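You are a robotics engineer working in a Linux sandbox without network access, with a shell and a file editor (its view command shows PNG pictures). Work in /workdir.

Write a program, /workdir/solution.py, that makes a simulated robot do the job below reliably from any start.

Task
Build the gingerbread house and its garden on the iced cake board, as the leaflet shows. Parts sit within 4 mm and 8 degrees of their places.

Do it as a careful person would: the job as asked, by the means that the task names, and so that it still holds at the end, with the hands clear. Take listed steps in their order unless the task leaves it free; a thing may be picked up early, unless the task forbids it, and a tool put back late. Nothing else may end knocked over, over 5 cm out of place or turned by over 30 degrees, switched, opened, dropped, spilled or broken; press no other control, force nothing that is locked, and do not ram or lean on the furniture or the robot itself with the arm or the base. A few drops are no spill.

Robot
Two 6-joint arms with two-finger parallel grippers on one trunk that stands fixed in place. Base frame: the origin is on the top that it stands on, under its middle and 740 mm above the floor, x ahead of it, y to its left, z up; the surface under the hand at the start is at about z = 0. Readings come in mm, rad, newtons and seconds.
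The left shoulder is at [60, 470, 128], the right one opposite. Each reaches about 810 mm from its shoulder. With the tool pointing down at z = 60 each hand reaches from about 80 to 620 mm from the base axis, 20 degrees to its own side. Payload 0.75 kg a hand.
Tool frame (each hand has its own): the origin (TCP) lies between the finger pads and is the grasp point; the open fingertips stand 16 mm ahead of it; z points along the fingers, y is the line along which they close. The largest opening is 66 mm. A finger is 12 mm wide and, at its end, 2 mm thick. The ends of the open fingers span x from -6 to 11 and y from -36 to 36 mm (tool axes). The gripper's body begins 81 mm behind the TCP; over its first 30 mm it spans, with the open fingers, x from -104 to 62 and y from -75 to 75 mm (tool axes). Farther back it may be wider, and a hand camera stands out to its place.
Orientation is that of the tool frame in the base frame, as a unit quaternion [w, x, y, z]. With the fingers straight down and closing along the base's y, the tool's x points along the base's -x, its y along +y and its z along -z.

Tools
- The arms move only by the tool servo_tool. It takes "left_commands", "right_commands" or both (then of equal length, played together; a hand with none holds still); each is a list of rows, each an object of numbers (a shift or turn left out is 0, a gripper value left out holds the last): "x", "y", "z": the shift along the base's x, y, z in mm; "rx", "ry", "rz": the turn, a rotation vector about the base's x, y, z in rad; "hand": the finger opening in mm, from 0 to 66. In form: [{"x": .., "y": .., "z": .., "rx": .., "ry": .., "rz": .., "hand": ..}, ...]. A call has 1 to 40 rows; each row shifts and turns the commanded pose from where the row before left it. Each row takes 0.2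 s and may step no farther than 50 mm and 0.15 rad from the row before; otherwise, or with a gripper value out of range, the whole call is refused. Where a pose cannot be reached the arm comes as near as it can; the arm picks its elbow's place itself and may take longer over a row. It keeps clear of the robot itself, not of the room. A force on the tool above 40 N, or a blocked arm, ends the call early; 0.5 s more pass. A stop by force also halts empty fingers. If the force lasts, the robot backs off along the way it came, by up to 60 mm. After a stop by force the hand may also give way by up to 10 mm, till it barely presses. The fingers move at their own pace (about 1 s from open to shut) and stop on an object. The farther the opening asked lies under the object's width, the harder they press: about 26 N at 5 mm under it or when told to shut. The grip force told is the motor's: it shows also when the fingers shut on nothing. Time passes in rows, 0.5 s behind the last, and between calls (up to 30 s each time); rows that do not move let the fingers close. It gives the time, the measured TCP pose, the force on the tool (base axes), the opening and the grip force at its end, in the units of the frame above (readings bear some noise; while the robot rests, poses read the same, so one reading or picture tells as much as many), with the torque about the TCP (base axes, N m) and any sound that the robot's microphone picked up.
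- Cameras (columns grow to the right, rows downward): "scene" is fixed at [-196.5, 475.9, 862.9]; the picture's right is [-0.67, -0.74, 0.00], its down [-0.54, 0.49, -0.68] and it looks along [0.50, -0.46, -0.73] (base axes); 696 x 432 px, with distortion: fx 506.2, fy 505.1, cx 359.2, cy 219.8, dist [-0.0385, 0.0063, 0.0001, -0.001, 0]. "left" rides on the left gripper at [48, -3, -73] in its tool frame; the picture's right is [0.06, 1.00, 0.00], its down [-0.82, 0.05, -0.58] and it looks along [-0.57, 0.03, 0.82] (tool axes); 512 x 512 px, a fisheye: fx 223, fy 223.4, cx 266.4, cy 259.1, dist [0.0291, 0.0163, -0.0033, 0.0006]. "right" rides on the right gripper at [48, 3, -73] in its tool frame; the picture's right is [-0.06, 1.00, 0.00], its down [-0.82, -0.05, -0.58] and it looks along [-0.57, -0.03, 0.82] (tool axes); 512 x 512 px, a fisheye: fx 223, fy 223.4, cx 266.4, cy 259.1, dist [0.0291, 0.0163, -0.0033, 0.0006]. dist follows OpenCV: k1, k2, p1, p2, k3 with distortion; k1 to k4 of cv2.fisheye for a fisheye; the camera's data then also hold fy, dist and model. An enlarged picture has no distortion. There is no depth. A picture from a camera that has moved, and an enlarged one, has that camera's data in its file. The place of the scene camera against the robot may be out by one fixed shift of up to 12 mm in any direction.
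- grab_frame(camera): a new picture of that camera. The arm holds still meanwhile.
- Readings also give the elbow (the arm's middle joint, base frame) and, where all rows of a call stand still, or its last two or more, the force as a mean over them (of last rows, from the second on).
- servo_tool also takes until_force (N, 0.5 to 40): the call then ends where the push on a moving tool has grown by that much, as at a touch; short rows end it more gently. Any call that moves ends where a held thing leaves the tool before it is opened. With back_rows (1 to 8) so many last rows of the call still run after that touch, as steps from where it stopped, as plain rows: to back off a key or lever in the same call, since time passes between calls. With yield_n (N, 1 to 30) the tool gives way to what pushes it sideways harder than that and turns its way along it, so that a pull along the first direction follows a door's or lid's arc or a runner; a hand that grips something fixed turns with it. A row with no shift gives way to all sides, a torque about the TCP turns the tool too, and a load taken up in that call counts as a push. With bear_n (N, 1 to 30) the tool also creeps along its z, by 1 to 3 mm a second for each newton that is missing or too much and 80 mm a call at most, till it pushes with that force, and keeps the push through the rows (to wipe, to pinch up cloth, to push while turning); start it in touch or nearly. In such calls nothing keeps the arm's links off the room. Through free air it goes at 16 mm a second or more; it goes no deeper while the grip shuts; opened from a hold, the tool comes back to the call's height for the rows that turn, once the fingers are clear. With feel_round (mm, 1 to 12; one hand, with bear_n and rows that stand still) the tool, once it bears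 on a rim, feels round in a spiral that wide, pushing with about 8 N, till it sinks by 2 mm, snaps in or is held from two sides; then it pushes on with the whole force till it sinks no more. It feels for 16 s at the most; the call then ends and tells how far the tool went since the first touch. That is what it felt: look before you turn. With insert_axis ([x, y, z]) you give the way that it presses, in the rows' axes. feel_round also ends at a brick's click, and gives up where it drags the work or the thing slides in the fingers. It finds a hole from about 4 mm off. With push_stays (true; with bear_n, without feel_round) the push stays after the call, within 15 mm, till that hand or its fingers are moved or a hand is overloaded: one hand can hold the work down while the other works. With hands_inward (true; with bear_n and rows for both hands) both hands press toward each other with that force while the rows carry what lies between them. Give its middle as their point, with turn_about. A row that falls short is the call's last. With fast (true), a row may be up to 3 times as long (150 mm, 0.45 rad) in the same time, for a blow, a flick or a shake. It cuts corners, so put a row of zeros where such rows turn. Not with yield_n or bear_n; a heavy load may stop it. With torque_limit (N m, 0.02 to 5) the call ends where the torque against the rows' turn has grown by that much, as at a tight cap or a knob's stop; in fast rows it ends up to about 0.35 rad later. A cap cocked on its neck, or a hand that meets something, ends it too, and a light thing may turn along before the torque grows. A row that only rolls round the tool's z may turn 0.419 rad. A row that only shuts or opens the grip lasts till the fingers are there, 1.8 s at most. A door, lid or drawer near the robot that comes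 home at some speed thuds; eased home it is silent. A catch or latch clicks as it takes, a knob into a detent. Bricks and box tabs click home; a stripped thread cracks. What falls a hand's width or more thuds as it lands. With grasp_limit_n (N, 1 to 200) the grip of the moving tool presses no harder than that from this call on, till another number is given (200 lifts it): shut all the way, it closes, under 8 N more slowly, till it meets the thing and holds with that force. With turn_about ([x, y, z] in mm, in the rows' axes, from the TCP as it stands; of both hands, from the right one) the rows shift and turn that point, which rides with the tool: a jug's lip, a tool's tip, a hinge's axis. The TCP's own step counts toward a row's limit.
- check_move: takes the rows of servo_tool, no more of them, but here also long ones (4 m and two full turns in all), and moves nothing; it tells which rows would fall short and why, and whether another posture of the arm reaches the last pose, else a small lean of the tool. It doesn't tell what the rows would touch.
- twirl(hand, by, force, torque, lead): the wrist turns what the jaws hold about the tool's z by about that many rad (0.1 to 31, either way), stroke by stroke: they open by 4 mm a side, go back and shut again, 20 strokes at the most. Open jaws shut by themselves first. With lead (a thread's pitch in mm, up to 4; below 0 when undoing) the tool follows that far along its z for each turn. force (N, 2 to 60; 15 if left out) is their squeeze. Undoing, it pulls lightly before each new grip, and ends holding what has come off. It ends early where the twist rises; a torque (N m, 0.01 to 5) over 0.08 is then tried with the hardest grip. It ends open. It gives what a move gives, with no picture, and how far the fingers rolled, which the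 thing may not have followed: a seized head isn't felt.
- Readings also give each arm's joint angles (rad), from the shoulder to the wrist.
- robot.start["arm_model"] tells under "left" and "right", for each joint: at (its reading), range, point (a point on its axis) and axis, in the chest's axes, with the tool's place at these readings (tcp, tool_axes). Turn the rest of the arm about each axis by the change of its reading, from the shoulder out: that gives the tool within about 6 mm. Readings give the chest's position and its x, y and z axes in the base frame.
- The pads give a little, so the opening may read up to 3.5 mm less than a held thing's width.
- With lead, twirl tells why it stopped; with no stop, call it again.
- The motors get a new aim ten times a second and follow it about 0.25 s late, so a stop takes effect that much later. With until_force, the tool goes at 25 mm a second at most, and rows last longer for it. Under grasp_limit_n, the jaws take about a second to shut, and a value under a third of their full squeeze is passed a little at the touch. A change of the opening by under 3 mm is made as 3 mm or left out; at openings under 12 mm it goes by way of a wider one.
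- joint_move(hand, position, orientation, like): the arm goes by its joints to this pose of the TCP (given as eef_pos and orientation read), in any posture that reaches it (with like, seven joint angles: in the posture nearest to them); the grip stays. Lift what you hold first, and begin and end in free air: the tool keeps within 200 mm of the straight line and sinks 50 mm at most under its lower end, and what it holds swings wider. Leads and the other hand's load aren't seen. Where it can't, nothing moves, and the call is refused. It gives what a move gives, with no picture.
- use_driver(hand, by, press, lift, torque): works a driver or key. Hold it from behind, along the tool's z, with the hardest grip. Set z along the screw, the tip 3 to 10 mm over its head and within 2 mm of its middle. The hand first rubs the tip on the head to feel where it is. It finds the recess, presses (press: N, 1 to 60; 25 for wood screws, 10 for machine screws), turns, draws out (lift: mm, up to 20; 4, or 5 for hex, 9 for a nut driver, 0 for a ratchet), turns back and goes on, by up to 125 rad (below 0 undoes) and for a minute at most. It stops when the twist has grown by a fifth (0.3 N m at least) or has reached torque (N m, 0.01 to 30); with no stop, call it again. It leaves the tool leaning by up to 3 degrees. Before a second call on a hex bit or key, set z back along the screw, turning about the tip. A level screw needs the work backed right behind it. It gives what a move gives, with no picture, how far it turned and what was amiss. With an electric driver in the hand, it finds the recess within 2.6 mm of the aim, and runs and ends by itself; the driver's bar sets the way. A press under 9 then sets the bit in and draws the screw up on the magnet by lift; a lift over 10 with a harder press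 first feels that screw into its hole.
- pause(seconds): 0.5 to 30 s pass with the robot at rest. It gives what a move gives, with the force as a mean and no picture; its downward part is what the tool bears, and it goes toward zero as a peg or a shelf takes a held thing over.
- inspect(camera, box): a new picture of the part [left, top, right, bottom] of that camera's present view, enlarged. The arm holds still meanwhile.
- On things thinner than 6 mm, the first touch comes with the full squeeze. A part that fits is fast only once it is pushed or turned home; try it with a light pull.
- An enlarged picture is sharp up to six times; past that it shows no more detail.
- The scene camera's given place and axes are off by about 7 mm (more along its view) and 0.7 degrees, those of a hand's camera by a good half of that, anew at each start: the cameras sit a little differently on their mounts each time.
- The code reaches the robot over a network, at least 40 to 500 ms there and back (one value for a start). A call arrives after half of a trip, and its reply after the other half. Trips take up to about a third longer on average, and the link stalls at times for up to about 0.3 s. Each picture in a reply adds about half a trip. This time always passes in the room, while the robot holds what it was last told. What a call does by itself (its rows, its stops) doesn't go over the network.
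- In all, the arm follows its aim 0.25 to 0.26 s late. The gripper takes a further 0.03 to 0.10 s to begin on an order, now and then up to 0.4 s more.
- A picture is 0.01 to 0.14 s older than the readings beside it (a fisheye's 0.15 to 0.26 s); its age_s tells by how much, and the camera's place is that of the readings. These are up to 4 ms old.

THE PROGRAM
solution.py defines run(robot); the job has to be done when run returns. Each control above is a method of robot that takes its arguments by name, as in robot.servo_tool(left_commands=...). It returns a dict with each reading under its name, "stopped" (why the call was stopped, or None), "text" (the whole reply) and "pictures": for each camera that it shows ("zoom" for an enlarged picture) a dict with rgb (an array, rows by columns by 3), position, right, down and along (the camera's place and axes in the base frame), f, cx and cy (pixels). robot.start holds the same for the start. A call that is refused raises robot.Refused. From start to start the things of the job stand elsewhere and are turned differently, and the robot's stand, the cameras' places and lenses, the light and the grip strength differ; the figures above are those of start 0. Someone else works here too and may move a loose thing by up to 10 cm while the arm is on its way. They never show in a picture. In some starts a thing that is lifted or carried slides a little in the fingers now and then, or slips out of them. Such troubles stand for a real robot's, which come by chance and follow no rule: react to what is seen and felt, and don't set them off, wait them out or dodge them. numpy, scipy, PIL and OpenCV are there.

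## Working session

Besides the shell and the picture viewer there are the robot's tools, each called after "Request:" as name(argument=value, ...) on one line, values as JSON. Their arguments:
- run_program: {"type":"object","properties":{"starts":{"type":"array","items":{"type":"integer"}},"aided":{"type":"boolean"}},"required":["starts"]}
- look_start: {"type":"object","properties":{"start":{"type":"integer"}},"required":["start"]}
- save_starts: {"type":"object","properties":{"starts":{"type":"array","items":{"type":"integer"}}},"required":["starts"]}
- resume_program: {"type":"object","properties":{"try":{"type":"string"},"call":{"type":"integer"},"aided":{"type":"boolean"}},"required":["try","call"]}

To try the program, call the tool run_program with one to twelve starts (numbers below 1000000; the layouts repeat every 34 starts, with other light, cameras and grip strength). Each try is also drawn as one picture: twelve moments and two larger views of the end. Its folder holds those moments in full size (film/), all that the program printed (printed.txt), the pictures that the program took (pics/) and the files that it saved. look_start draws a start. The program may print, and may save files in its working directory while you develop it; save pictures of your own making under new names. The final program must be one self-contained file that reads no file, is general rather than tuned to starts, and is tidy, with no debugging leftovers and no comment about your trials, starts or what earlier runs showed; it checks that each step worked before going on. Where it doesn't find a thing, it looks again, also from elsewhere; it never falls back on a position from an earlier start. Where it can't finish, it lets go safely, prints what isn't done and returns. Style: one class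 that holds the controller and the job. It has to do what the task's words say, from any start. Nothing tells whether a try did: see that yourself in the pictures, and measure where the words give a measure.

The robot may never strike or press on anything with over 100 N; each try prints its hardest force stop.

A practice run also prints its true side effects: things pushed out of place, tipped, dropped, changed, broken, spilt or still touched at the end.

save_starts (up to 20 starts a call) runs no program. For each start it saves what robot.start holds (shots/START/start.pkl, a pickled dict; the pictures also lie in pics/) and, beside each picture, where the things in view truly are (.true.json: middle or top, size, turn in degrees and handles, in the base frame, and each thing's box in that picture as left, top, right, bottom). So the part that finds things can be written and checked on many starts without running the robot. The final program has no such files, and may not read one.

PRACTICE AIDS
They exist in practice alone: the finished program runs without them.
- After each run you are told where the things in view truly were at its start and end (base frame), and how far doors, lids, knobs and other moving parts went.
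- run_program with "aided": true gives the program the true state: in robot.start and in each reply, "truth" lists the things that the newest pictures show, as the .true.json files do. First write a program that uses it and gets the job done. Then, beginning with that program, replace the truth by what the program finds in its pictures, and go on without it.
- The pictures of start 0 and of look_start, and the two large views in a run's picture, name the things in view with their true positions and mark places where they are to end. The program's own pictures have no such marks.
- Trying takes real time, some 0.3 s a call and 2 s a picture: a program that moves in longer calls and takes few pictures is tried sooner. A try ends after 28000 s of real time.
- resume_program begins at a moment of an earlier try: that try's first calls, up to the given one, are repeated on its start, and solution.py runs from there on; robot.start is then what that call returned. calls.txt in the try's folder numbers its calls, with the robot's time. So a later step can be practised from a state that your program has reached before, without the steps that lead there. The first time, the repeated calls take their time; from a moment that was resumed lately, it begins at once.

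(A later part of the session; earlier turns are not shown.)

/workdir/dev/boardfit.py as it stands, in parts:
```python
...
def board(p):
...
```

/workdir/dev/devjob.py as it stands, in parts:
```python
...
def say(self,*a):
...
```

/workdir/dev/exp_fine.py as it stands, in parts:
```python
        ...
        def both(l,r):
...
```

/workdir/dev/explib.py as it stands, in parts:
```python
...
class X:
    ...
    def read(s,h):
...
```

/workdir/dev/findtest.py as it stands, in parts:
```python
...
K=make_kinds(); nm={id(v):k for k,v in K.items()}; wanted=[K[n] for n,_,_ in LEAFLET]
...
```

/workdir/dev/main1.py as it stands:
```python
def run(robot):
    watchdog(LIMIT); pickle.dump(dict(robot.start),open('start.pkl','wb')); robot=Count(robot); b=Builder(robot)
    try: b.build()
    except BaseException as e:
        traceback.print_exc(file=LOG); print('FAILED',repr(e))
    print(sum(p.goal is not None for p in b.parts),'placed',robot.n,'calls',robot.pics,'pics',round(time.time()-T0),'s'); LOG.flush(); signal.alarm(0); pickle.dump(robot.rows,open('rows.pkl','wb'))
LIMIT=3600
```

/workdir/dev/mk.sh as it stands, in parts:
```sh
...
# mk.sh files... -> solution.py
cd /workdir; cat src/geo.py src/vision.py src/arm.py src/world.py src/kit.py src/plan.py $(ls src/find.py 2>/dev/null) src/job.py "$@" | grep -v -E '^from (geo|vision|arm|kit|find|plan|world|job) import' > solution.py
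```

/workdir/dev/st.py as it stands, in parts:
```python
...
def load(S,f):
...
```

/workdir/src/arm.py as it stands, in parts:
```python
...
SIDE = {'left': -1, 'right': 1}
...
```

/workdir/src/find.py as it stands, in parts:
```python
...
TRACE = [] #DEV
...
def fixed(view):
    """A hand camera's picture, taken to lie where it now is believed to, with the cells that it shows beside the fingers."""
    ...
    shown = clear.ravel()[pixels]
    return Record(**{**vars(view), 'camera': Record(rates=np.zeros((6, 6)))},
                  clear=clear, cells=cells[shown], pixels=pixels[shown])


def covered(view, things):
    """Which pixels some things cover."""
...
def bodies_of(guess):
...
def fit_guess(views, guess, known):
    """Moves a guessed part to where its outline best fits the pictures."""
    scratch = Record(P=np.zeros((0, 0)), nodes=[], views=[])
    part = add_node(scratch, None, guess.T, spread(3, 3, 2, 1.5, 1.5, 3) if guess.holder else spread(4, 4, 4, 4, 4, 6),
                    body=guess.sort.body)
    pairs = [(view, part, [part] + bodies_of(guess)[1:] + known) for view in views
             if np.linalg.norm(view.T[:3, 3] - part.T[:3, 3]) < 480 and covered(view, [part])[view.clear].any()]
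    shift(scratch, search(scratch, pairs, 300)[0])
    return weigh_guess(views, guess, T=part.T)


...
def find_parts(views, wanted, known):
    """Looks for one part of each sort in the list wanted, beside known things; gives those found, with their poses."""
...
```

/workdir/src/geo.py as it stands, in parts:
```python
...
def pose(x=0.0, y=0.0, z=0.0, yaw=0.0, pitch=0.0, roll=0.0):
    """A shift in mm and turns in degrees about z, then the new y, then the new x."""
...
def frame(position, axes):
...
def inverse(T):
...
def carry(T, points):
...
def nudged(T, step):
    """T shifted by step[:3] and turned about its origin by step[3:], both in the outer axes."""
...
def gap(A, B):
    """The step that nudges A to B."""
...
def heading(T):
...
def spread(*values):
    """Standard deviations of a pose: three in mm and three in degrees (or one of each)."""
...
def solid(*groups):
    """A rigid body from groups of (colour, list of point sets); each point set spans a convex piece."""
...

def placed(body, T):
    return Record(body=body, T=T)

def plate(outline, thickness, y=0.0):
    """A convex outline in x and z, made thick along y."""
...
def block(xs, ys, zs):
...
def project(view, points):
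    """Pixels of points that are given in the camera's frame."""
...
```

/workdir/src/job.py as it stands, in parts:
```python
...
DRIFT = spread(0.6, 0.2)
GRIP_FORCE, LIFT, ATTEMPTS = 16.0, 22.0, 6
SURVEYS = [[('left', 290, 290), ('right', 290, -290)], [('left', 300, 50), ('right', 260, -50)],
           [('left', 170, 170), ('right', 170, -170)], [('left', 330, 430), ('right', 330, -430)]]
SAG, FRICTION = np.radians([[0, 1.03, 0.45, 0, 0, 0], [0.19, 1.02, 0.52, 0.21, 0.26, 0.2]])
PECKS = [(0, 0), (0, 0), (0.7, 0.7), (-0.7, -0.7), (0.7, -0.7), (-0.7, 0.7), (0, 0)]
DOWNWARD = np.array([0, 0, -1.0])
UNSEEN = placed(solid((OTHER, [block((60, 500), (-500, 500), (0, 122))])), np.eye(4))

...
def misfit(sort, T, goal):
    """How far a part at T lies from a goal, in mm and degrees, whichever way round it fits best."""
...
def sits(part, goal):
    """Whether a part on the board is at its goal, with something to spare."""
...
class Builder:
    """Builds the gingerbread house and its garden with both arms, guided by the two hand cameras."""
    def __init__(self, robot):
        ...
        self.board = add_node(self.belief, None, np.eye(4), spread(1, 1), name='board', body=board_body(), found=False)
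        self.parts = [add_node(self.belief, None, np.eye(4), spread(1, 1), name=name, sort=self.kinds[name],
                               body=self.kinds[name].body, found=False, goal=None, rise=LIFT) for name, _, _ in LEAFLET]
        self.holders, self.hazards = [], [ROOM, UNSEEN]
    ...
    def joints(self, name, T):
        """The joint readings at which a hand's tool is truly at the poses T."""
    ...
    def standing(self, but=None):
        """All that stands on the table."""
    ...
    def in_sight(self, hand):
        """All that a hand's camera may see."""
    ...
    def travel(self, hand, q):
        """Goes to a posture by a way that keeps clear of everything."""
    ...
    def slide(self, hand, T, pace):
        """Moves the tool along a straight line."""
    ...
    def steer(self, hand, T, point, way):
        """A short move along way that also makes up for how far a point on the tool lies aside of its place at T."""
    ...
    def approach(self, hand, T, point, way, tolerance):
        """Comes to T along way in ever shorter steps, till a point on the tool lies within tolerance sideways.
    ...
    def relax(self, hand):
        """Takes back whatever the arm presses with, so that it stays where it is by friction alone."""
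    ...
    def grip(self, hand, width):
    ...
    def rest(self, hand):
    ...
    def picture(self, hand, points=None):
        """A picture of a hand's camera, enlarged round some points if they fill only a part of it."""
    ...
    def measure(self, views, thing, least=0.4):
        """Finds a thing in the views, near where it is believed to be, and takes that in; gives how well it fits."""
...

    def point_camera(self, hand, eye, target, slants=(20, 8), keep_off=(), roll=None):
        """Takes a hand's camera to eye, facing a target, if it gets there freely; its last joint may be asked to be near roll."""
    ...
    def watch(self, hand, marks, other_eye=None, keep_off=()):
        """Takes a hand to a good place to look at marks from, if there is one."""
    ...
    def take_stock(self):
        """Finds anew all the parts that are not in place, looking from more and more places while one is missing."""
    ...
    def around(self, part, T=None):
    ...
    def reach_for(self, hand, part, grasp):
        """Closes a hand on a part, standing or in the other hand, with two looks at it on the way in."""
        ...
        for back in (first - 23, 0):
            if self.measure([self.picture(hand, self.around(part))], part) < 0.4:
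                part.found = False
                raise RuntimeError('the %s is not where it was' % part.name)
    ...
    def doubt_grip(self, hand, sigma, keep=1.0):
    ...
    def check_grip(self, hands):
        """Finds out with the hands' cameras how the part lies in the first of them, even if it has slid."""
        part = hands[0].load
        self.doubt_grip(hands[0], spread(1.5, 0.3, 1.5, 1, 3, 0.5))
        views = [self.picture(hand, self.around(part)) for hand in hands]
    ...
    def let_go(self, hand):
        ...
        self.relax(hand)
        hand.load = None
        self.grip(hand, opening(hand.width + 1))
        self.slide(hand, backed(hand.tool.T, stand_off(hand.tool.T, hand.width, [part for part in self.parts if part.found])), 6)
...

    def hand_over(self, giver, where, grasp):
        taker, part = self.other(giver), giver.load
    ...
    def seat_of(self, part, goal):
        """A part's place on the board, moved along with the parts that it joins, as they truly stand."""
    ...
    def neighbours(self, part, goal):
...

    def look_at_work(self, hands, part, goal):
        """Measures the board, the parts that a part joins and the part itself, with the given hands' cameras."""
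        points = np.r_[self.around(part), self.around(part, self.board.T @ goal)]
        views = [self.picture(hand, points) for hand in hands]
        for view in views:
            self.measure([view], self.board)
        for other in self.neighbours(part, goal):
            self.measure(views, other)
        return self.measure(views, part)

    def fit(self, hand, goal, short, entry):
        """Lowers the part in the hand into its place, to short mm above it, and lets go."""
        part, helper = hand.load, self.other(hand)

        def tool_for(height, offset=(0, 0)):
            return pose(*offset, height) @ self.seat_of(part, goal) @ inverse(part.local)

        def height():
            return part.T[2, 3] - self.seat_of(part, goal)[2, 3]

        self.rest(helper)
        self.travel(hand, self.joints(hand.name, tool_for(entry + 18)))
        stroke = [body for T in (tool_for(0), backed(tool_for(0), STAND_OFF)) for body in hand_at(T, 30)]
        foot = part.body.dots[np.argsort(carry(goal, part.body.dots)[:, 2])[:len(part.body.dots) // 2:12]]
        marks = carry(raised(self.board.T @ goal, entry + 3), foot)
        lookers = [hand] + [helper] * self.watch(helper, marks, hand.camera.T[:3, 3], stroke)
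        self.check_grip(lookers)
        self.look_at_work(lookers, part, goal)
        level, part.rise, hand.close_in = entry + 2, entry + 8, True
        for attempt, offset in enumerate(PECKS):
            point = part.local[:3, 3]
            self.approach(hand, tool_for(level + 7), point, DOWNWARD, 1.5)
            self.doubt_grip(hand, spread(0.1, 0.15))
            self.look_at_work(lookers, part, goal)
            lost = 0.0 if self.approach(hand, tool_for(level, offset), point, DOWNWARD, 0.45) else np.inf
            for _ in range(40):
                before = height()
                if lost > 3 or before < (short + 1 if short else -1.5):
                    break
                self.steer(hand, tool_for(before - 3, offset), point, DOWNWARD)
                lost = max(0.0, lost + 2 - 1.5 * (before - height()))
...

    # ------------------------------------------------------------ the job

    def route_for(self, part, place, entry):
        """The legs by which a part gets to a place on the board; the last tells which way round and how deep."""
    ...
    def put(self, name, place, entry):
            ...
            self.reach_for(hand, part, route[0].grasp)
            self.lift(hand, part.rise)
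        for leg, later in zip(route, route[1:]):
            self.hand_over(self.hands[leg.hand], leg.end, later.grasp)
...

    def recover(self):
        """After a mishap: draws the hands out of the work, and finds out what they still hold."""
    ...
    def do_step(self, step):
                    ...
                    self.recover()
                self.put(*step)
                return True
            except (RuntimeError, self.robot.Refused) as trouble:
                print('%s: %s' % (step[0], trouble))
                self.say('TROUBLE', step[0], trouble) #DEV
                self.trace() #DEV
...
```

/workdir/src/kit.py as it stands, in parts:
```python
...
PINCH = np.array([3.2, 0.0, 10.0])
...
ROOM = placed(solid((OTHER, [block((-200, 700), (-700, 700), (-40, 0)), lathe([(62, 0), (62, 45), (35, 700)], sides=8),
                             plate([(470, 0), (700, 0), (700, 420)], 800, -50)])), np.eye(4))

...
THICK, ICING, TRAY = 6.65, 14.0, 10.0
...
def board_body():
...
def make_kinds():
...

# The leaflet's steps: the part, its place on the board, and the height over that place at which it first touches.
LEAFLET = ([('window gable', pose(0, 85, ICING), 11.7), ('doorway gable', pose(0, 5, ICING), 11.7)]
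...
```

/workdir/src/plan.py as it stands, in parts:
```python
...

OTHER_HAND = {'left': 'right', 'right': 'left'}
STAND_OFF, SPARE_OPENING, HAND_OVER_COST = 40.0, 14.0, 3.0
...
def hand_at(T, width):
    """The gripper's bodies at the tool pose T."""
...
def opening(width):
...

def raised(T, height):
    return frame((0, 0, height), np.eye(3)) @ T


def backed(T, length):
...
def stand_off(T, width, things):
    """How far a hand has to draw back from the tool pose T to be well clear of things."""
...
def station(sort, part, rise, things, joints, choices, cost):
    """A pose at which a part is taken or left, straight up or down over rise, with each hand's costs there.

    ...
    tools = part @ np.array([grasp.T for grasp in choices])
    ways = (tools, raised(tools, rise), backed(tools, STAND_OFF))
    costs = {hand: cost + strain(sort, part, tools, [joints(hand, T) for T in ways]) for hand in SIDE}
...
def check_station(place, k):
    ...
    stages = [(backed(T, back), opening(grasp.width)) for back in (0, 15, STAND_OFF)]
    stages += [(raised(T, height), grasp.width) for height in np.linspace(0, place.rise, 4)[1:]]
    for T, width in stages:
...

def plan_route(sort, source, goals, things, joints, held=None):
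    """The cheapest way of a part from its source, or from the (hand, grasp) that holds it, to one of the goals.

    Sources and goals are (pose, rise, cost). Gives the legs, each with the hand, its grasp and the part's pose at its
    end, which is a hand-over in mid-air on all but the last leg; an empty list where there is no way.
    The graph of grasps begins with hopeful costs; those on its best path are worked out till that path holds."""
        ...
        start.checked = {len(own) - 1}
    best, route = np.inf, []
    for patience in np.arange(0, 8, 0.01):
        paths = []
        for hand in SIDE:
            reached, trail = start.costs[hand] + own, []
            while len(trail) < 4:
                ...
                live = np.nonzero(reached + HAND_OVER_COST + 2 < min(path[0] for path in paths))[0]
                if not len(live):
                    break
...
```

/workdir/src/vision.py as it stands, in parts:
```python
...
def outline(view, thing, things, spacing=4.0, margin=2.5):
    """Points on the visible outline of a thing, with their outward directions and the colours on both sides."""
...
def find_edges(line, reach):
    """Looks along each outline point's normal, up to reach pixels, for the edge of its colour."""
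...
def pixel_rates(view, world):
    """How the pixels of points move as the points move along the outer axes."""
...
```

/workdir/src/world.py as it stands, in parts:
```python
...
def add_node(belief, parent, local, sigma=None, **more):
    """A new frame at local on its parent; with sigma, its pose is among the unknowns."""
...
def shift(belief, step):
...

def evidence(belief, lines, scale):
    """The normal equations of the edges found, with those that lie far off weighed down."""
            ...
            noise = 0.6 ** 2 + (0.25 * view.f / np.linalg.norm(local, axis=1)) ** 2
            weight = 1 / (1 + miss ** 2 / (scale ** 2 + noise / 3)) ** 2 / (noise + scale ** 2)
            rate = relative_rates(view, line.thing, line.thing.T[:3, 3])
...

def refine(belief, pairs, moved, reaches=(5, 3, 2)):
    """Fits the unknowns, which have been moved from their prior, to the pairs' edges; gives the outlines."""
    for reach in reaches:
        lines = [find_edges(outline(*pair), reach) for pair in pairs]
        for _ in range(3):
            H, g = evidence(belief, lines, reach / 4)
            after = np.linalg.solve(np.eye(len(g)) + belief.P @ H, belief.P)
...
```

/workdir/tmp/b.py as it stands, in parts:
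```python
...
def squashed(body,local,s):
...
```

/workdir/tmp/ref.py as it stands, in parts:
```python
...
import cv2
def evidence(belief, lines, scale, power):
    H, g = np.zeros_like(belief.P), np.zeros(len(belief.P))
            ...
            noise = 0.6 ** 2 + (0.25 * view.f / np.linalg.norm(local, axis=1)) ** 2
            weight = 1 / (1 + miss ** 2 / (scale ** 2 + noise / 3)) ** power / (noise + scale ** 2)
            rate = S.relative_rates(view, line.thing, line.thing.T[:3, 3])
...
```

```bash
cd /workdir
python3 - <<'E'
def sub(f,*pairs):
    s=open(f).read()
    for a,b in pairs:
        assert s.count(a)==1,(f,a,s.count(a)); s=s.replace(a,b)
    open(f,'w').write(s)
open('/workdir/dev/sub.py','w').write('''def sub(f,*pairs):
    s=open(f).read()
    for a,b in pairs:
        assert s.count(a)==1,(f,a,s.count(a)); s=s.replace(a,b)
    open(f,'w').write(s)
def between(f,a,b):
    s=open(f).read(); i=s.index(a); return s[i:s.index(b,i)] if b else s[i:]
''')
sub('src/geo.py',('''def placed(body, T):''','''def squashed(body, share, axis, point):
    """A body that is pressed to a share of its size along an axis, about a point."""
    return solid(*[(colour, [cloud - (1 - share) * np.outer((cloud - point) @ axis, axis)])
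                   for colour, cloud in zip(body.colours, body.clouds)])


def placed(body, T):'''))
sub('src/world.py',('def evidence(belief, lines, scale):','def evidence(belief, lines, scale, power):'),
 ('noise / 3)) ** 2 / (noise','noise / 3)) ** power / (noise'),
 ('def refine(belief, pairs, moved, reaches=(5, 3, 2)):','def refine(belief, pairs, moved):'),
 ('    for reach in reaches:\n','    for reach, scale, power in ((6, 2.5, 1), (4, 1.5, 1), (3, 0.8, 2), (2, 0.5, 2)):\n'),
 ('evidence(belief, lines, reach / 4)','evidence(belief, lines, scale, power)'))
open('src/world.py','a').write('''

def edge_share(lines):
    """The share of outlines' points at which an edge was found close by."""
    return sum((line.found & (np.abs(line.offsets) < 1.2)).sum() for line in lines) / (sum(len(line.found) for line in lines) + 10)


def pinned(view, **more):
    """A picture that is taken to lie just where it now is believed to."""
    return Record(**{**vars(view), 'camera': Record(rates=np.zeros((6, 6))), **more})


def on_trial(body, T, sigma):
    """A belief of its own about one thing, to try a pose or a shape in pinned pictures; gives both."""
    trial = Record(P=np.zeros((0, 0)), nodes=[], views=[])
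    return trial, add_node(trial, None, T, sigma, body=body)
''')
sub('src/find.py',('''    return Record(**{**vars(view), 'camera': Record(rates=np.zeros((6, 6)))},
                  clear=clear, cells=cells[shown], pixels=pixels[shown])''','''    return pinned(view, clear=clear, cells=cells[shown], pixels=pixels[shown])'''),
 ('''    scratch = Record(P=np.zeros((0, 0)), nodes=[], views=[])
    part = add_node(scratch, None, guess.T, spread(3, 3, 2, 1.5, 1.5, 3) if guess.holder else spread(4, 4, 4, 4, 4, 6),
                    body=guess.sort.body)
''','''    trial, part = on_trial(guess.sort.body, guess.T, spread(3, 3, 2, 1.5, 1.5, 3) if guess.holder else spread(4, 4, 4, 4, 4, 6))
'''),('shift(scratch, search(scratch, pairs, 300)[0])','shift(trial, search(trial, pairs, 300)[0])'))
sub('src/kit.py',('''                             plate([(470, 0), (700, 0), (700, 420)], 800, -50)])), np.eye(4))''',
'''                             plate([(470, 0), (700, 0), (700, 420)], 800, -50),
                             block((-200, 700), (-640, -578), (0, 700))])), np.eye(4))'''))
s=open('src/kit.py').read()
s=s[:s.index("# The leaflet's steps")]+'''def step(name, place, depth, lean=0.0):
    """A step of the leaflet: a part goes to a place on the board; it first touches depth before that.

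    It comes from straight above, or from a way that leans by so many degrees toward the board's x."""
    return Record(name=name, place=place, depth=depth, up=pose(pitch=lean)[:3, 2])


LEAFLET = ([step('window gable', pose(0, 85, ICING), 11.7), step('doorway gable', pose(0, 5, ICING), 11.7)]
           + [step('wall', pose(x, 45, ICING, 90), 72.0) for x in (40, -40)]
           + [step('door', pose(-21, -25, ICING, 90), 11.7)]
           + [step('roof', pose(31.1 * s, 45, ICING + 77.1, 90 * s, roll=45), 14.2, -34 * s) for s in (1, -1)]
           + [step('chimney', pose(0, 67, ICING + 104.7), 8.0)]
           + [step('split-top tree', pose(x, 50, ICING, 90), 11.7) for x in (102, -102)]
           + [step('pointed tree', pose(x, 50, ICING), 61.8) for x in (102, -102)]
           + [step('fence', pose(x, -98, ICING), 11.7) for x in (80, -80)]
           + [step('lollipop', pose(92, -40, ICING), 16.2)]
           + [step('cane', pose(26 * s, -98, ICING, 90 - 90 * s), 16.2) for s in (1, -1)])
'''
open('src/kit.py','w').write(s)
sub('src/plan.py',('''def raised(T, height):
    return frame((0, 0, height), np.eye(3)) @ T
''','''def raised(T, height, up=UP):
    return frame(height * up, np.eye(3)) @ T
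'''),("OTHER_HAND = {","UP = np.array([0, 0, 1.0])\nOTHER_HAND = {"),
 ("taken or left, straight up or down over rise,","taken or left along the straight way rise,"),
 ("raised(tools, rise), backed","raised(tools, 1, rise), backed"),
 ("[(raised(T, height), grasp.width) for height in np.linspace(0, place.rise, 4)[1:]]","[(raised(T, share, place.rise), grasp.width) for share in (1 / 3, 2 / 3, 1)]"))
E
grep -n "LEAFLET" dev/*.py | cut -c1-170; grep -n -E "ROUTE|PLACED|TROUBLE|DOWN" runs/014_start39/log.txt | cut -c1-130 | sed -n '16,50p'
```

```text
dev/findtest.py:4:K=make_kinds(); nm={id(v):k for k,v in K.items()}; wanted=[K[n] for n,_,_ in LEAFLET]
dev/plantest.py:32:    for n,G,e in LEAFLET:
dev/t.py:4:for n,G,e in LEAFLET:
386:[356 626s] ROUTE roof [('right', array([ 0.,  0., 14.]), array([-0.22, -0.13, -0.97]))] 1.3959479996427828
440:[402 698s] DOWN 0 height -2.0
446:[407 708s] PLACED roof attempt 0 True miss 1.13 mm 0.30 deg
447:[407 709s] ROUTE roof [('left', array([ 0.,  0., 16.]), array([-0.  , -0.71, -0.71]))] 2.7715265442408814
508:[459 791s] DOWN 0 height 1.0
514:[464 800s] PLACED roof attempt 0 False miss 3.37 mm 5.32 deg
515:[464 800s] TROUBLE roof the roof does not sit in its place
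553:[496 880s] ROUTE roof [('left', array([ 0.,  0., 14.]), array([-0.  , -0.26, -0.97]))] 1.1970262159428606
578:[520 923s] TROUBLE roof the fingers did not shut on the roof
615:[553 1007s] ROUTE roof [('left', array([ 0.,  0., 14.]), array([-0.  , -0.26, -0.97]))] 1.408633955632293
640:[576 1035s] TROUBLE roof the fingers do not get round the roof
650:[579 1040s] ROUTE roof [('left', array([ 0.,  0., 14.]), array([ 0.,  0., -1.]))] 1.8987087708601662
712:[633 1119s] DOWN 0 height -1.0
718:[638 1128s] PLACED roof attempt 0 False miss 2.75 mm 1.70 deg
719:[638 1128s] TROUBLE roof the roof does not sit in its place
757:[669 1198s] ROUTE roof [('left', array([ 0.,  0., 14.]), array([-0.13, -0.22, -0.97]))] 1.8361871607884956
816:[720 1283s] DOWN 0 height 1.8
822:[725 1291s] PLACED roof attempt 0 True miss 0.74 mm 0.64 deg
823:[725 1291s] ROUTE chimney [('right', array([ 0.,  0., 24.]), array([-0.26,  0.  , -0.97]))] 0.28660110369710856
871:[763 1353s] DOWN 0 height -1.4
877:[768 1361s] PLACED chimney attempt 0 True miss 1.04 mm 0.43 deg
878:[768 1362s] ROUTE split-top tree [('right', array([ 0.,  0., 24.]), array([ 0.,  0., -1.]))] 0.2636264722466256
926:[813 1445s] DOWN 0 height -0.0
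930:[818 1454s] PLACED split-top tree attempt 0 True miss 0.23 mm 0.27 deg
931:[818 1456s] ROUTE split-top tree [('right', array([-9.,  0., 28.]), array([ 0.71,  0.  , -0.71])), ('left', array([ 9.,  0., 4
994:[882 1573s] DOWN 0 height 10.0
1024:[909 1608s] DOWN 1 height -0.1
1028:[914 1618s] PLACED split-top tree attempt 1 True miss 4.60 mm 5.78 deg
1029:[914 1618s] TROUBLE split-top tree the split-top tree does not sit in its place
1039:[914 1619s] ROUTE split-top tree [('left', array([-9.,  0., 50.]), array([-0.26,  0.  , -0.97]))] 3.437702324723073
1043:[918 1627s] TROUBLE split-top tree the split-top tree is not where it was
1077:[951 1701s] ROUTE split-top tree [('left', array([ 9.,  0., 37.]), array([-0.26,  0.  , -0.97]))] 1.6847183038730364
1080:[955 1711s] TROUBLE split-top tree the split-top tree is not where it was
1114:[989 1786s] ROUTE split-top tree [('left', array([ 9.,  0., 37.]), array([-0.26,  0.  , -0.97]))] 1.6234774722943435
1117:[993 1796s] TROUBLE split-top tree the split-top tree is not where it was
```

```bash
cd /workdir && R=runs/014_start39; grep -E "^\[(88[0-2]|909|914|918) " $R/log.txt | grep see | cut -c1-170; python3 tmp/montage.py tmp/m.png 4 0.8 $R/v0882?.jpg $R/v0914?.jpg $R/v0918?.jpg $R/v0464?.jpg $R/v0955?.jpg
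```

```text
[882 1572s]   see l board q0.88 ['110/142 0.96'] moved [ 0. -0. -0.] [-0.  0. -0.] 
[882 1572s]   see r board q0.95 ['154/161 0.58'] moved [-0.1 -0.  -0. ] [ 0.  0. -0.] 
[882 1573s]   see lr split-top tree q0.74 ['124/260 1.07', '175/198 0.42'] moved [-0.3  0.2  0.5] [ 0.   0.2 -1. ] err [-0.2 -0.1 -0.2] -1.3
[909 1608s]   see l board q0.84 ['100/141 1.58'] moved [ 0. -0. -0.] [-0.  0. -0.] 
[909 1608s]   see r board q0.95 ['151/161 0.43'] moved [-0.1 -0.  -0. ] [ 0.  0. -0.] 
[909 1608s]   see lr split-top tree q0.75 ['114/255 0.68', '132/156 0.23'] moved [-0.5  0.1  0.6] [ 0.3  0.1 -0.5] err [ 0.1 -0.1 -0.3] -0.9
[914 1617s]   see l board q0.69 ['235/310 0.98'] moved [-0. -0. -0.] [-0. -0.  0.] 
[914 1617s]   see r board q0.87 ['188/213 0.31'] moved [-0. -0. -0.] [ 0.  0. -0.] 
[914 1618s]   see lr split-top tree q0.42 ['57/234 1.91', '87/163 1.53'] moved [-0.2 -0.9 -0.8] [ 4.7 -1.7 -1. ] err [-1.5 -1.3 -1.1] -2.0
[918 1627s]   see l split-top tree q0.21 [] moved [0. 0. 0.] [0. 0. 0.] err [-1.5 -1.3 -1.1] -2.0
```

View /workdir/tmp/m.png

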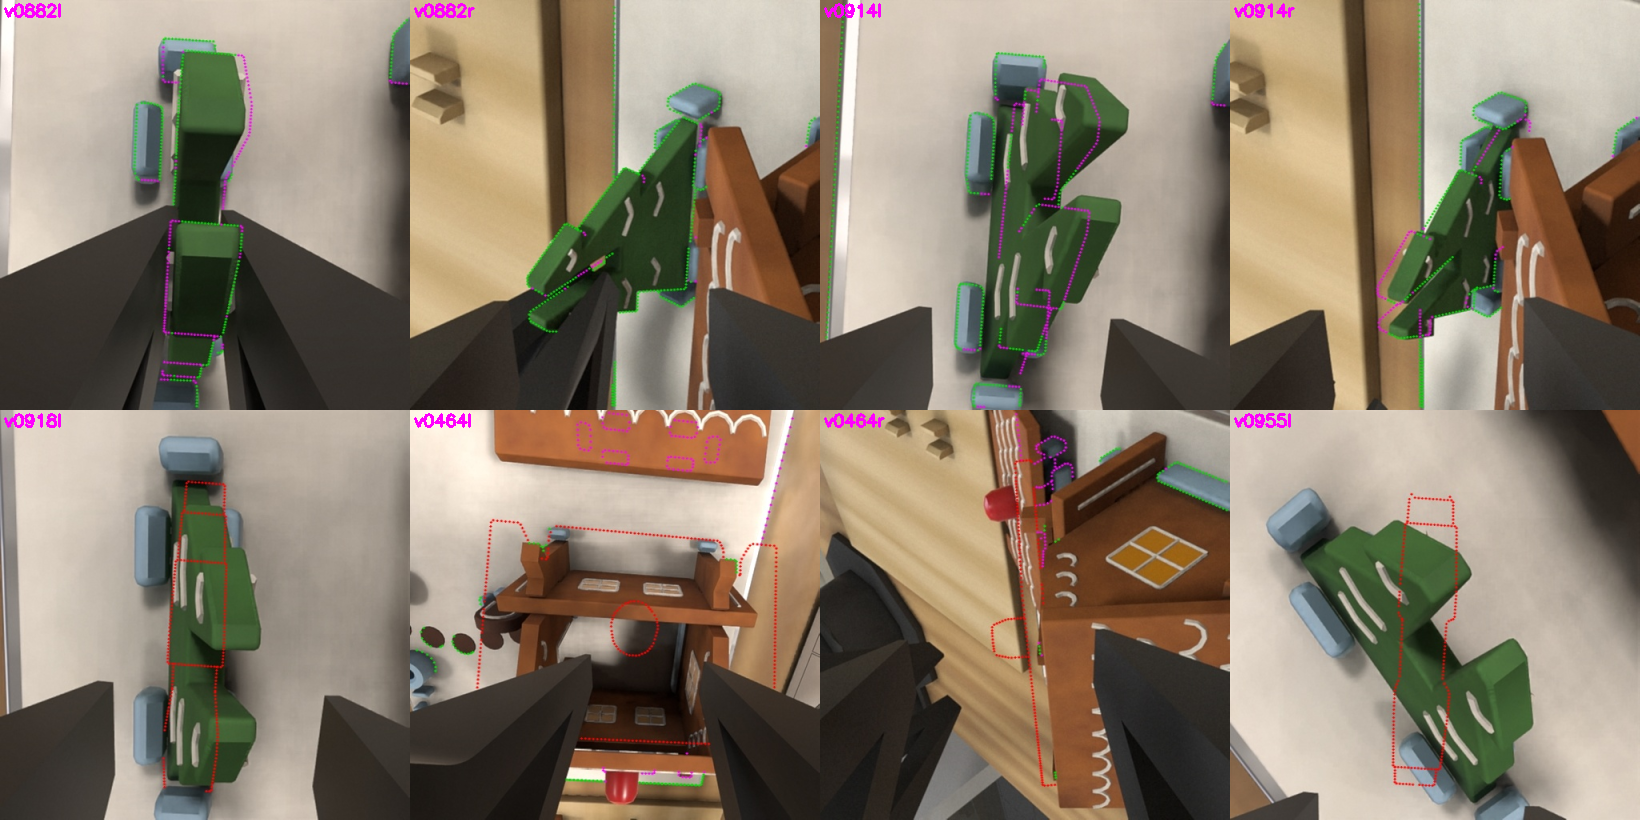

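```bash
cd /workdir && cat > tmp/a.py <<'E'
import sys,pickle,numpy as np
np.set_printoptions(precision=1,suppress=True,linewidth=200,legacy='1.25')
run,h,lo,hi,name=sys.argv[1],sys.argv[2],int(sys.argv[3]),int(sys.argv[4]),sys.argv[5]
rows=pickle.load(open(f'runs/{run}/rows.pkl','rb'))
for n in range(lo,hi):
    nm,k,r=rows[n-1]
    if h+'_eef_pos' in r: print(n,np.array(r[h+'_eef_pos']),np.array(r[h+'_orientation'])*100,r[h+'_width'],r[h+'_ft_force'],len(k.get(h+'_commands',[])),np.array([sum(x.get(a,0) for x in k.get(h+'_commands',[])) for a in 'xyz']))
    elif r.get('truth'): print(n,[(t['centre'],t['yaw'],t['tilt']) for t in r['truth'] if name in t['name']])
E
cp tmp/a.py dev/reads.py; python3 dev/reads.py 014_start39 left 903 915 split; python3 dev/reads.py 014_start39 left 455 465 roof;
```

```text
903 [341.3 104.6  66.3] [ 1.3 96.2  2.  27.2] 5.6 [0.0, -1.5, 4.6] 2 [-0.4 -0.1 -3. ]
904 [342.  105.9  61.4] [ 1.2 96.3  2.3 26.9] 5.4 [-5.2, 4.8, 8.6] 3 [ 2.7  1.6 -3. ]
905 [343.  105.   61.3] [ 1.3 96.2  2.4 27. ] 5.6 [-6.3, 6.6, 13.0] 3 [ 1.2 -2.5 -1.4]
906 [343.1 104.2  61.1] [ 1.5 96.2  2.3 27.3] 5.8 [-4.3, 1.7, 18.4] 3 [-3.1  0.1 -4.6]
907 [343.2 104.8  61.1] [ 1.4 96.2  1.9 27.1] 5.2 [-2.2, 3.1, 1.5] 2 [ 2.9 -1.7 18.5]
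908 [([362.0, 110.0, 45.0], 0.0, 1), ([361.0, -93.0, 45.0], 0.0, 0)]
909 [([362.0, 110.0, 45.0], 0.0, 1), ([361.0, -93.0, 45.0], 0.0, 0)]
910 [343.1 105.   62.9] [ 1.1 96.3  2.1 26.8] 5.2 [-4.4, 9.7, -0.4] 2 [ 1.4 -1.2  0.5]
911 [343.4 104.5  63.3] [ 1.1 96.3  2.1 26.8] 20.2 [-1.8, 2.8, 0.5] 2 [0. 0. 0.]
912 [322.5 103.3  95.6] [ 1.1 96.4  2.  26.4] 20.2 [2.2, -0.4, -8.5] 9 [-22.3  -0.2  43.9]
913 [([362.0, 105.0, 45.0], 0.0, 11), ([361.0, -93.0, 45.0], 0.0, 0)]
914 [([362.0, 105.0, 45.0], 0.0, 11), ([361.0, -93.0, 45.0], 0.0, 0)]
455 [356.2  46.6 112.3] [ 1.9 68.9 72.5  0.6] 16.0 [7.3, -4.4, 17.0] 3 [-1.2 -0.6 -3. ]
456 [355.9  46.5 112.3] [ 1.9 68.9 72.4  0.6] 16.0 [0.5, 5.5, 14.9] 3 [-1.  -0.2 -3. ]
457 [357.   46.9 113.5] [ 2.  68.9 72.4  0.7] 16.0 [-1.6, 3.0, 2.5] 2 [ 7.9  3.  20.5]
458 [([359.0, 51.0, 102.0], 180.0, 38), ([357.0, -32.0, 99.0], 0.0, 45)]
459 [([359.0, 51.0, 103.0], 180.0, 38), ([357.0, -32.0, 99.0], 0.0, 45)]
460 [358.8  46.4 116. ] [ 2.3 69.  72.4  0.7] 16.0 [-8.8, 11.5, -4.0] 2 [2.7 0.2 1.3]
461 [359.7  46.7 116.3] [ 2.4 69.  72.4  0.7] 30.8 [-2.7, 5.0, 0.2] 2 [0. 0. 0.]
462 [359.9  45.8 153.4] [ 2.2 68.9 72.5  0.7] 30.8 [-0.2, 0.5, -6.8] 9 [-0.2  2.3 53. ]
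463 [([353.0, 142.0, 29.0], -180.0, 26), ([356.0, -31.0, 100.0], 0.0, 45)]
464 [([353.0, 142.0, 29.0], -180.0, 26), ([356.0, -31.0, 100.0], 0.0, 45)]
```

```bash
cd /workdir
python3 - <<'E'
import sys; sys.path.insert(0,'dev')
from sub import *
W='src/world.py'; J='src/job.py'; P='src/plan.py'
sub(W,(between(W,'def evidence(','def refine('),'''def misses(line):
    """For the edges found on an outline: how they move as the thing shifts and turns, how far off they lie, and their noise."""
    view, normals = line.view, line.normals[line.found]
    points = carry(line.thing.T, line.points[line.found])
    local = carry(inverse(view.T), points)
    pull = np.einsum('nk,nkj->nj', normals, pixel_rates(view, points))
    return (np.c_[pull, np.cross(points - line.thing.T[:3, 3], pull)],
            ((line.targets[line.found] - project(view, local)) * normals).sum(1),
            0.6 ** 2 + (0.25 * view.f / np.linalg.norm(local, axis=1)) ** 2)


def evidence(belief, lines, scale, power):
    """The normal equations of the edges found, with those that lie far off weighed down."""
    H, g = np.zeros_like(belief.P), np.zeros(len(belief.P))
    for line in lines:
        if line.found.any():
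            J, miss, noise = misses(line)
            weight = 1 / (1 + miss ** 2 / (scale ** 2 + noise / 3)) ** power / (noise + scale ** 2)
            rate = relative_rates(line.view, line.thing, line.thing.T[:3, 3])
            H += rate.T @ (J.T @ (J * weight[:, None])) @ rate
            g += rate.T @ (J.T @ (weight * miss))
    return H, g


def widening(line, axis, sigma):
    """By what share a thing looks wider along an axis of its own than its outline, if it may also lie a little otherwise."""
    if line.found.sum() < 20:
        return 0.0
    J, miss, noise = misses(line)
    J = np.c_[J * spread(1, 1), sigma * (J[:, :3] @ line.thing.T[:3, :3] @ axis) * (line.points[line.found] @ axis)]
    step = np.zeros(7)
    for scale in (9, 4, 2, 1, 0, 0):
        weight = 1 / (noise + scale + 2 * (miss - J @ step) ** 2)
        step = np.linalg.solve(J.T @ (J * weight[:, None]) + np.eye(7), J.T @ (weight * miss))
    return sigma * step[6]


'''),(between(W,'def edge_share(','def pinned('),''))
sub(P,('def plan_route(sort, source, goals, things, joints, held=None):','def plan_route(sort, source, goals, things, joints, hands, held=None):'),
 ("    best, route = np.inf, []\n","    best, route = np.inf, []\n"),
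 ("        for hand in SIDE:\n            reached, trail","        for hand in hands:\n            reached, trail"),
 ("                if not len(live):","                if not len(live) or len(hands) == 1:"),
 ("Sources and goals are (pose, rise, cost). Gives the legs, each with the hand, its grasp and the part's pose at its\n    end,","Sources and goals are (pose, rise, cost). Gives the legs, each with one of the hands, its grasp and the part's pose\n    at its end,"))
sub(J,("DOWNWARD = np.array([0, 0, -1.0])\n",""),
 ("found=False, goal=None, rise=LIFT) for name, _, _ in LEAFLET]","found=False, goal=None, rise=LIFT) for name in names]"),
 ("        self.parts = [add_node(","        names = [step.name for step in LEAFLET]\n        self.parts = [add_node("),
 ("GRIP_FORCE, LIFT, ATTEMPTS = 16.0, 22.0, 6","GRIP_FORCE, LIFT, ATTEMPTS = 16.0, 22 * UP, 6"),
 ("    def point_camera(",'''    def spot(self, hands, part, views=None):
        """Measures a part in close views; if it is not as believed, it is first sought more widely in whole pictures."""
        if self.measure(views or self.close_views(hands, part), part, 0.6) >= 0.6:
            return True
        holder = next((hand for hand in self.hands.values() if hand.load is part), None)
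        if holder:
            self.doubt_grip(holder, spread(5, 0.3, 5, 2, 15, 2))
        else:
            loosen(self.belief, part, spread(3, 3, 3, 7, 3, 7), axes=part.local[:3, :3])
        if self.measure([self.picture(hand) for hand in hands], part) < 0.4:
            return False
        loosen(self.belief, part, spread(0.7, 1.5))
        return self.measure(self.close_views(hands, part), part) >= 0.4

    def close_views(self, hands, part, more=()):
        """Pictures of a part, and of more points; a hand that holds it finds out how far it gives between the fingers."""
        views = [self.picture(hand, np.vstack([self.around(part), *more])) for hand in hands]
        for hand, view in zip(hands, views):
            if hand.load is part:
                axis, middle = part.local[1, :3], carry(inverse(part.local), PINCH)
                share = min((hand.width + 1) / hand.grasp.width, 1.0)
                trial, copy = on_trial(part.body, part.T, spread(1.5, 2))
                pair = (pinned(view), copy, [copy if thing is part else thing for thing in self.in_sight(hand)])
                for reach in (7, 4):
                    copy.body = squashed(part.sort.body, share, axis, middle)
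                    shift(trial, search(trial, [pair], 300)[0])
                    share = min(share * (1 + widening(find_edges(outline(*pair), reach), axis, 0.4 / hand.grasp.width)), 1.0)
                part.body = squashed(part.sort.body, share, axis, middle)
                self.say('  squash %.3f width %.1f of %.1f' % (share, hand.width, hand.grasp.width)) #DEV
        return views

    def point_camera('''),
 ("            if self.measure([self.picture(hand, self.around(part))], part) < 0.4:\n","            if not self.spot([hand], part):\n"),
 (between(J,"        part = hands[0].load\n","    def hand_over("),'''        self.doubt_grip(hands[0], spread(1.5, 0.3, 1.5, 1, 3, 1))
        if not self.spot(hands, hands[0].load):
            raise RuntimeError('the %s is not in the hand as it was' % hands[0].load.name)

    def let_go(self, hand):
        """Opens the fingers and draws the hand back."""
        self.relax(hand)
        if hand.load:
            hand.load.body, hand.load = hand.load.sort.body, None
        self.grip(hand, opening(hand.width + 1))
        self.slide(hand, backed(hand.tool.T, stand_off(hand.tool.T, hand.width, [part for part in self.parts if part.found])), 6)
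        hand.close_in = False

    def lift(self, hand):
        self.slide(hand, raised(hand.tool.T, 1, hand.load.rise), 3)
        hand.close_in = False

'''),
 (between(J,"    def look_at_work(","    # ------------------------------------------------------------ the job"),'''    def look_at_work(self, hands, part, goal):
        """Measures the board, the parts that a part joins and the part itself; tells whether the part is seen."""
        views = self.close_views(hands, part, [self.around(part, self.board.T @ goal)])
        for view in views:
            self.measure([view], self.board)
        for other in self.neighbours(part, goal):
            self.measure(views, other)
        return self.spot(hands, part, views)

    def fit(self, hand, step, goal, short):
        """Leads the part in the hand into its place, to short mm before it, and lets go."""
        part, helper, up = hand.load, self.other(hand), self.board.T[:3, :3] @ step.up
        sideways = np.linalg.svd([up])[2][1:]

        def tool_for(height, offset=(0, 0)):
            return raised(self.seat_of(part, goal), 1, height * up + offset @ sideways) @ inverse(part.local)

        def left_to_go():
            return self.around(part) - self.around(part, self.seat_of(part, goal))

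        def height():
            return left_to_go().mean(0) @ up

        self.rest(helper)
        self.travel(hand, self.joints(hand.name, tool_for(step.depth + 18)))
        stroke = [body for T in (tool_for(0), backed(tool_for(0), STAND_OFF)) for body in hand_at(T, 30)]
        foot = part.body.dots[np.argsort(carry(goal, part.body.dots)[:, 2])[:len(part.body.dots) // 2:12]]
        marks = carry(raised(self.board.T @ goal, step.depth + 3, up), foot)
        lookers = [hand] + [helper] * (not helper.load and self.watch(helper, marks, hand.camera.T[:3, 3], stroke))
        self.check_grip(lookers)
        self.look_at_work(lookers, part, goal)
        level, part.rise, hand.close_in = step.depth + 2, (step.depth + 8) * up, True
        for attempt, offset in enumerate(PECKS):
            point = part.local[:3, 3]
            self.approach(hand, tool_for(level + 7), point, -up, 1.5)
            self.doubt_grip(hand, spread(0.3, 0.4))
            self.look_at_work(lookers, part, goal)
            lost = 0.0 if self.approach(hand, tool_for(level, offset), point, -up, 0.45) else np.inf
            for _ in range(40):
                before = height()
                if lost > 3 or before < (short + 1 if short else -1):
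                    break
                self.steer(hand, tool_for(before - 3, offset), point, -up)
                lost = max(0.0, lost + 2 - 1.5 * (before - height()))
                miss = gap(self.seat_of(part, goal), part.T) #DEV
                self.say('  down lost %.1f h %.1f' % (lost, height()), (miss[:3] - up * (miss[:3] @ up)).round(2), np.degrees(miss[3:]).round(2), self.robot.last.get(hand.name + '_ft_force')) #DEV
            self.doubt_grip(hand, spread(0.7, 0.3, 0.7, 1, 3, 1))
            for other in self.neighbours(part, goal):
                loosen(self.belief, other, spread(0.5, 0.7))
            self.relax(hand)
            seen = self.look_at_work(lookers, part, goal)
            self.say('DOWN', attempt, seen, 'height %.1f top %.1f' % (height(), left_to_go()[:, 2].max())) #DEV
            if height() < short + 2.5 and left_to_go()[:, 2].max() < short + 3.5:
                break
            level = min(height(), step.depth) + 2 if left_to_go()[:, 2].max() < height() + 2 else step.depth + 2
            self.slide(hand, raised(hand.tool.T, max(level + 10 - height(), 12), up), 3)
            self.doubt_grip(hand, spread(0.4, 0.2, 0.4, 0.7, 1, 0.4))
        else:
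            raise RuntimeError('the %s does not go in' % part.name)
        reparent(self.belief, part, self.board)
        part.local = nudged(part.local, np.r_[0, 0, goal[2, 3] - part.local[2, 3], 0, 0, 0])
        loosen(self.belief, part, spread(0.7, 0.7, 1 + short / 2, 1.5, 1.5, 1.5))
        for other in self.neighbours(part, goal):
            loosen(self.belief, other, spread(0.5, 0.7))
        self.let_go(hand)
        part.found = self.look_at_work(lookers, part, goal)
        self.say('PLACED', part.name, 'attempt', attempt, part.found, 'miss %.2f mm %.2f deg' % misfit(part.sort, part.local, goal)) #DEV
        if not part.found or not sits(part, goal):
            raise RuntimeError('the %s does not sit in its place' % part.name)
        part.goal = goal

'''),
 (between(J,"    def route_for(","    def recover("),'''    def route_for(self, part, step):
        """The legs by which a part gets to its place on the board; the last tells which way round and how deep."""
        shorts, up = (0, 4, 8) if part.name == 'pointed tree' else (0,), self.board.T[:3, :3] @ step.up
        ends = [(step.place @ twin, short) for twin in part.sort.twins for short in shorts]
        goals = [(raised(self.board.T @ goal, short, up), (step.depth + 10 - short) * up, short / 4) for goal, short in ends]
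        hands = [hand.name for hand in self.hands.values() if hand.load is None or hand.load is part]
        held = next(((hand.name, Record(T=inverse(part.local), width=hand.grasp.width, cost=0.0, fits=True))
                     for hand in self.hands.values() if hand.load is part), None)
        route = plan_route(part.sort, (part.T, part.rise, 0), goals, self.hazards + self.standing(part), self.joints, hands, held)
        if route:
            route[-1].goal, route[-1].short = next(end for end, (T, _, _) in zip(ends, goals) if T is route[-1].end)
        return route

    def put(self, step):
        """Takes a part to its place on the board, by way of the other hand where that is needed."""
        free = [part for part in self.parts if part.name == step.name and part.goal is None]
        if not any(part.parent for part in free) and not all(part.found for part in free):
            self.take_stock()
        routes = [(self.route_for(part, step), part) for part in [part for part in free if part.parent] or free if part.found]
        routes = [(route, part) for route, part in routes if route]
        if not routes:
            raise RuntimeError('no %s is found within reach' % step.name)
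        route, part = min(routes, key=lambda each: each[0][0].cost)
        self.say('ROUTE', part.name, [(leg.hand, (leg.grasp.T @ np.r_[PINCH, 1])[:3].round(), leg.grasp.T[:3, 2].round(2)) for leg in route], route[0].cost) #DEV
        hand = self.hands[route[0].hand]
        if hand.load is None:
            self.rest(self.other(hand))
            self.reach_for(hand, part, route[0].grasp)
            self.lift(hand)
        for leg, later in zip(route, route[1:]):
            self.hand_over(self.hands[leg.hand], leg.end, later.grasp)
        self.fit(self.hands[route[-1].hand], step, route[-1].goal, route[-1].short)

'''),
 ("                self.lift(hand, part.rise)\n","                self.lift(hand)\n"),
 ("                hand.load = None\n                if part.parent","                hand.load, part.body = None, part.sort.body\n                if part.parent"),
 ("self.put(*step)","self.put(step)"),("(step[0], trouble))","(step.name, trouble))"),("'TROUBLE', step[0]","'TROUBLE', step.name"),
 ("[('left', 330, 430), ('right', 330, -430)]]","[('left', 330, 400), ('right', 330, -400)]]"))
sub('dev/findtest.py',('[K[n] for n,_,_ in LEAFLET]','[K[s.name] for s in LEAFLET]'))
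E
dev/mk.sh dev/devjob.py dev/main1.py; (timeout 280 python3 dev/fake.py 2 270 2>&1 | tail -4) ; cat dev/findtest.py; cat dev/sv.py; grep -E "SURVEY|FOUND" runs/014_start38/log.txt | cut -c1-120; ls runs/014_start38/*.pkl
```

```text
17 placed 933 calls 247 pics 72 s
from sv import *
from find import *
from job import misfit
K=make_kinds(); nm={id(v):k for k,v in K.items()}; wanted=[K[s.name] for s in LEAFLET]
for s in map(int,sys.argv[1:]):
    D=load(s); t=time.time(); V=[fixed(view(d)) for h in ('left','right') for d in D[h]]; del TRACE[:]
    F=find_parts(V,wanted,[placed(board_body(),D['board'])]); print('start',s,'%.1fs'%(time.time()-t),len(F))
    for c,mass,at,f in TRACE:
        n=nm[id(f.sort)]; m=min([misfit(f.sort,f.T,T) for k,T in D['parts'] if k==n] or [(0,0)],key=lambda m:m[0])
        if m[0]>8 or m[1]>15 or not any(f is g for g in F) or f.rivals[1].gain>f.gain-130: print('  %s %.1f'%('+' if any(f is g for g in F) else '-',mass),at,'%-15s %.2f %5d %.2f'%(n,f.score,f.gain,0),f.T[:3,3].round(),'up%.2f'%f.T[2,2],'miss %.1f %.0f'%m,'rival',[(nm[id(r.sort)],round(r.T[2,2]),round(heading(r.T)-heading(f.T)),int(r.gain-f.gain)) for r in f.rivals[1:2]])
from dv import *
from kit import *
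RUNS=[38,39,40,41,42,43,44,45,46,47,48]
def load(s): return pickle.load(open(f'/workdir/runs/013_start{s}/survey.pkl','rb'))
def view(d,tint=None):
    tint=tint if tint is not None else d['tint'] if d['tint'] is not None else white_of(d['raw'])
    return Record(**{k:v for k,v in d.items()},rgb=d['raw'].astype(np.float32)/np.float32(tint),masks={})
[74 201s] SURVEY 12 views 15 found
[102 327s] SURVEY 25 views 15 found
[130 486s] SURVEY 37 views 15 found
runs/014_start38/rows.pkl
runs/014_start38/start.pkl
runs/014_start38/survey102.pkl
runs/014_start38/survey130.pkl
runs/014_start38/survey74.pkl
```

```bash
cd /workdir && cat > dev/resurvey.py <<'E'
"""resurvey.py run n [picture] : runs find_parts again on a dumped survey"""
from sv import *
from find import *
K=make_kinds(); nm={id(v):k for k,v in K.items()}
run,n=sys.argv[1],int(sys.argv[2]); D=pickle.load(open(f'/workdir/runs/{run}/survey{n}.pkl','rb'))
V=[fixed(view(d)) for d in D['views']]
known=[placed(board_body() if k=='board' else K[k].body,T) for k,T,f in D['things'] if f]
t=time.time(); F=find_parts(V,[K[k] for k,T,f in D['things'] if not f],known); print(len(F),'%.0fs'%(time.time()-t))
for c,mass,at,f in TRACE: print('  %s %.1f'%('+' if any(f is g for g in F) else '-',mass),at,'%-15s %.2f %5d'%(nm[id(f.sort)],f.score,f.gain),f.T[:3,3].round(),'yaw %.0f up%.2f'%(heading(f.T),f.T[2,2]))
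if len(sys.argv)>3:
    ims=[]
    for v in V:
        im=np.ascontiguousarray(v.raw[:,:,::-1]); c=covered(v,known+[b for g in F for b in bodies_of(g)[:1]])
        cv2.drawContours(im,cv2.findContours(c,cv2.RETR_LIST,cv2.CHAIN_APPROX_NONE)[0],-1,(255,0,255),1); ims.append(im[:380])
    k=[int(x) for x in sys.argv[3].split(',')]; cv2.imwrite('/workdir/tmp/m.png',np.vstack([np.hstack([ims[j] for j in k[i:i+3]]) for i in range(0,len(k),3)]))
E
cd dev && python3 resurvey.py 014_start38 74 0,1,2,6,7,8
```

```text
15 33s
  + 18.9 [285. 369.] roof            0.69 12012 [278. 392.   9.] yaw -84 up1.00
  + 16.2 [180. 231.] roof            0.67 10788 [149. 218.   3.] yaw 9 up1.00
  + 12.1 [444. 237.] window gable    0.63  5410 [445. 253.   7.] yaw 91 up1.00
  + 11.2 [441. 372.] doorway gable   0.69  4321 [444. 400.   9.] yaw 89 up1.00
  + 6.4 [375. 396.] wall            0.64  2328 [378. 398.  10.] yaw 92 up1.00
  + 6.0 [378. 255.] wall            0.70  3537 [379. 254.   7.] yaw 90 up1.00
  + 0.7 [ 288. -213.] fence           0.17   341 [ 288. -208.   15.] yaw 101 up1.00
  + 0.6 [ 288. -303.] fence           0.16   249 [ 284. -297.    7.] yaw 91 up1.00
  + 2.5 [ 426. -210.] pointed tree    0.37   409 [ 432. -204.   12.] yaw 62 up1.00
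  + 2.0 [ 426. -300.] pointed tree    0.41   700 [ 427. -296.   12.] yaw 104 up1.00
  + 1.6 [ 360. -207.] split-top tree  0.35   239 [ 362. -205.   10.] yaw 70 up1.00
  + 1.6 [ 363. -297.] split-top tree  0.34   619 [ 363. -291.   14.] yaw 107 up1.00
  + 1.3 [ 219. -207.] door            0.41   301 [ 215. -202.    9.] yaw 107 up1.00
  - 1.0 [441. 159.] chimney         0.00  -107 [458. 195.  35.] yaw -34 up-0.99
  - 0.8 [ 204. -252.] chimney         0.26   -70 [ 215. -266.   11.] yaw -180 up0.03
  - 0.7 [ 477. -171.] chimney         0.00   -80 [ 485. -153.    1.] yaw 101 up1.00
  - 0.5 [471. 156.] chimney         0.00    23 [473. 167.  11.] yaw 23 up1.00
  - 0.5 [411. 162.] chimney         0.00   -94 [446. 166.  19.] yaw -128 up0.06
  + 0.3 [ 429. -393.] cane            0.17   115 [ 424. -383.    2.] yaw -79 up1.00
  + 0.3 [ 360. -390.] cane            0.16    65 [ 357. -384.   12.] yaw -23 up1.00
  - 0.1 [ 288. -393.] lollipop        0.13  -158 [ 285. -389.   10.] yaw 107 up1.00
  - 0.0 [ 291. -423.] lollipop        0.12  -185 [ 286. -387.   11.] yaw 100 up1.00
  - 0.0 [ 291. -363.] lollipop        0.13  -158 [ 285. -389.   10.] yaw 107 up1.00
  - 0.0 [ 261. -408.] lollipop        0.13  -158 [ 285. -389.   10.] yaw 107 up1.00
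  - 0.0 [ 318. -390.] lollipop        0.12  -185 [ 286. -387.   11.] yaw 100 up1.00
```

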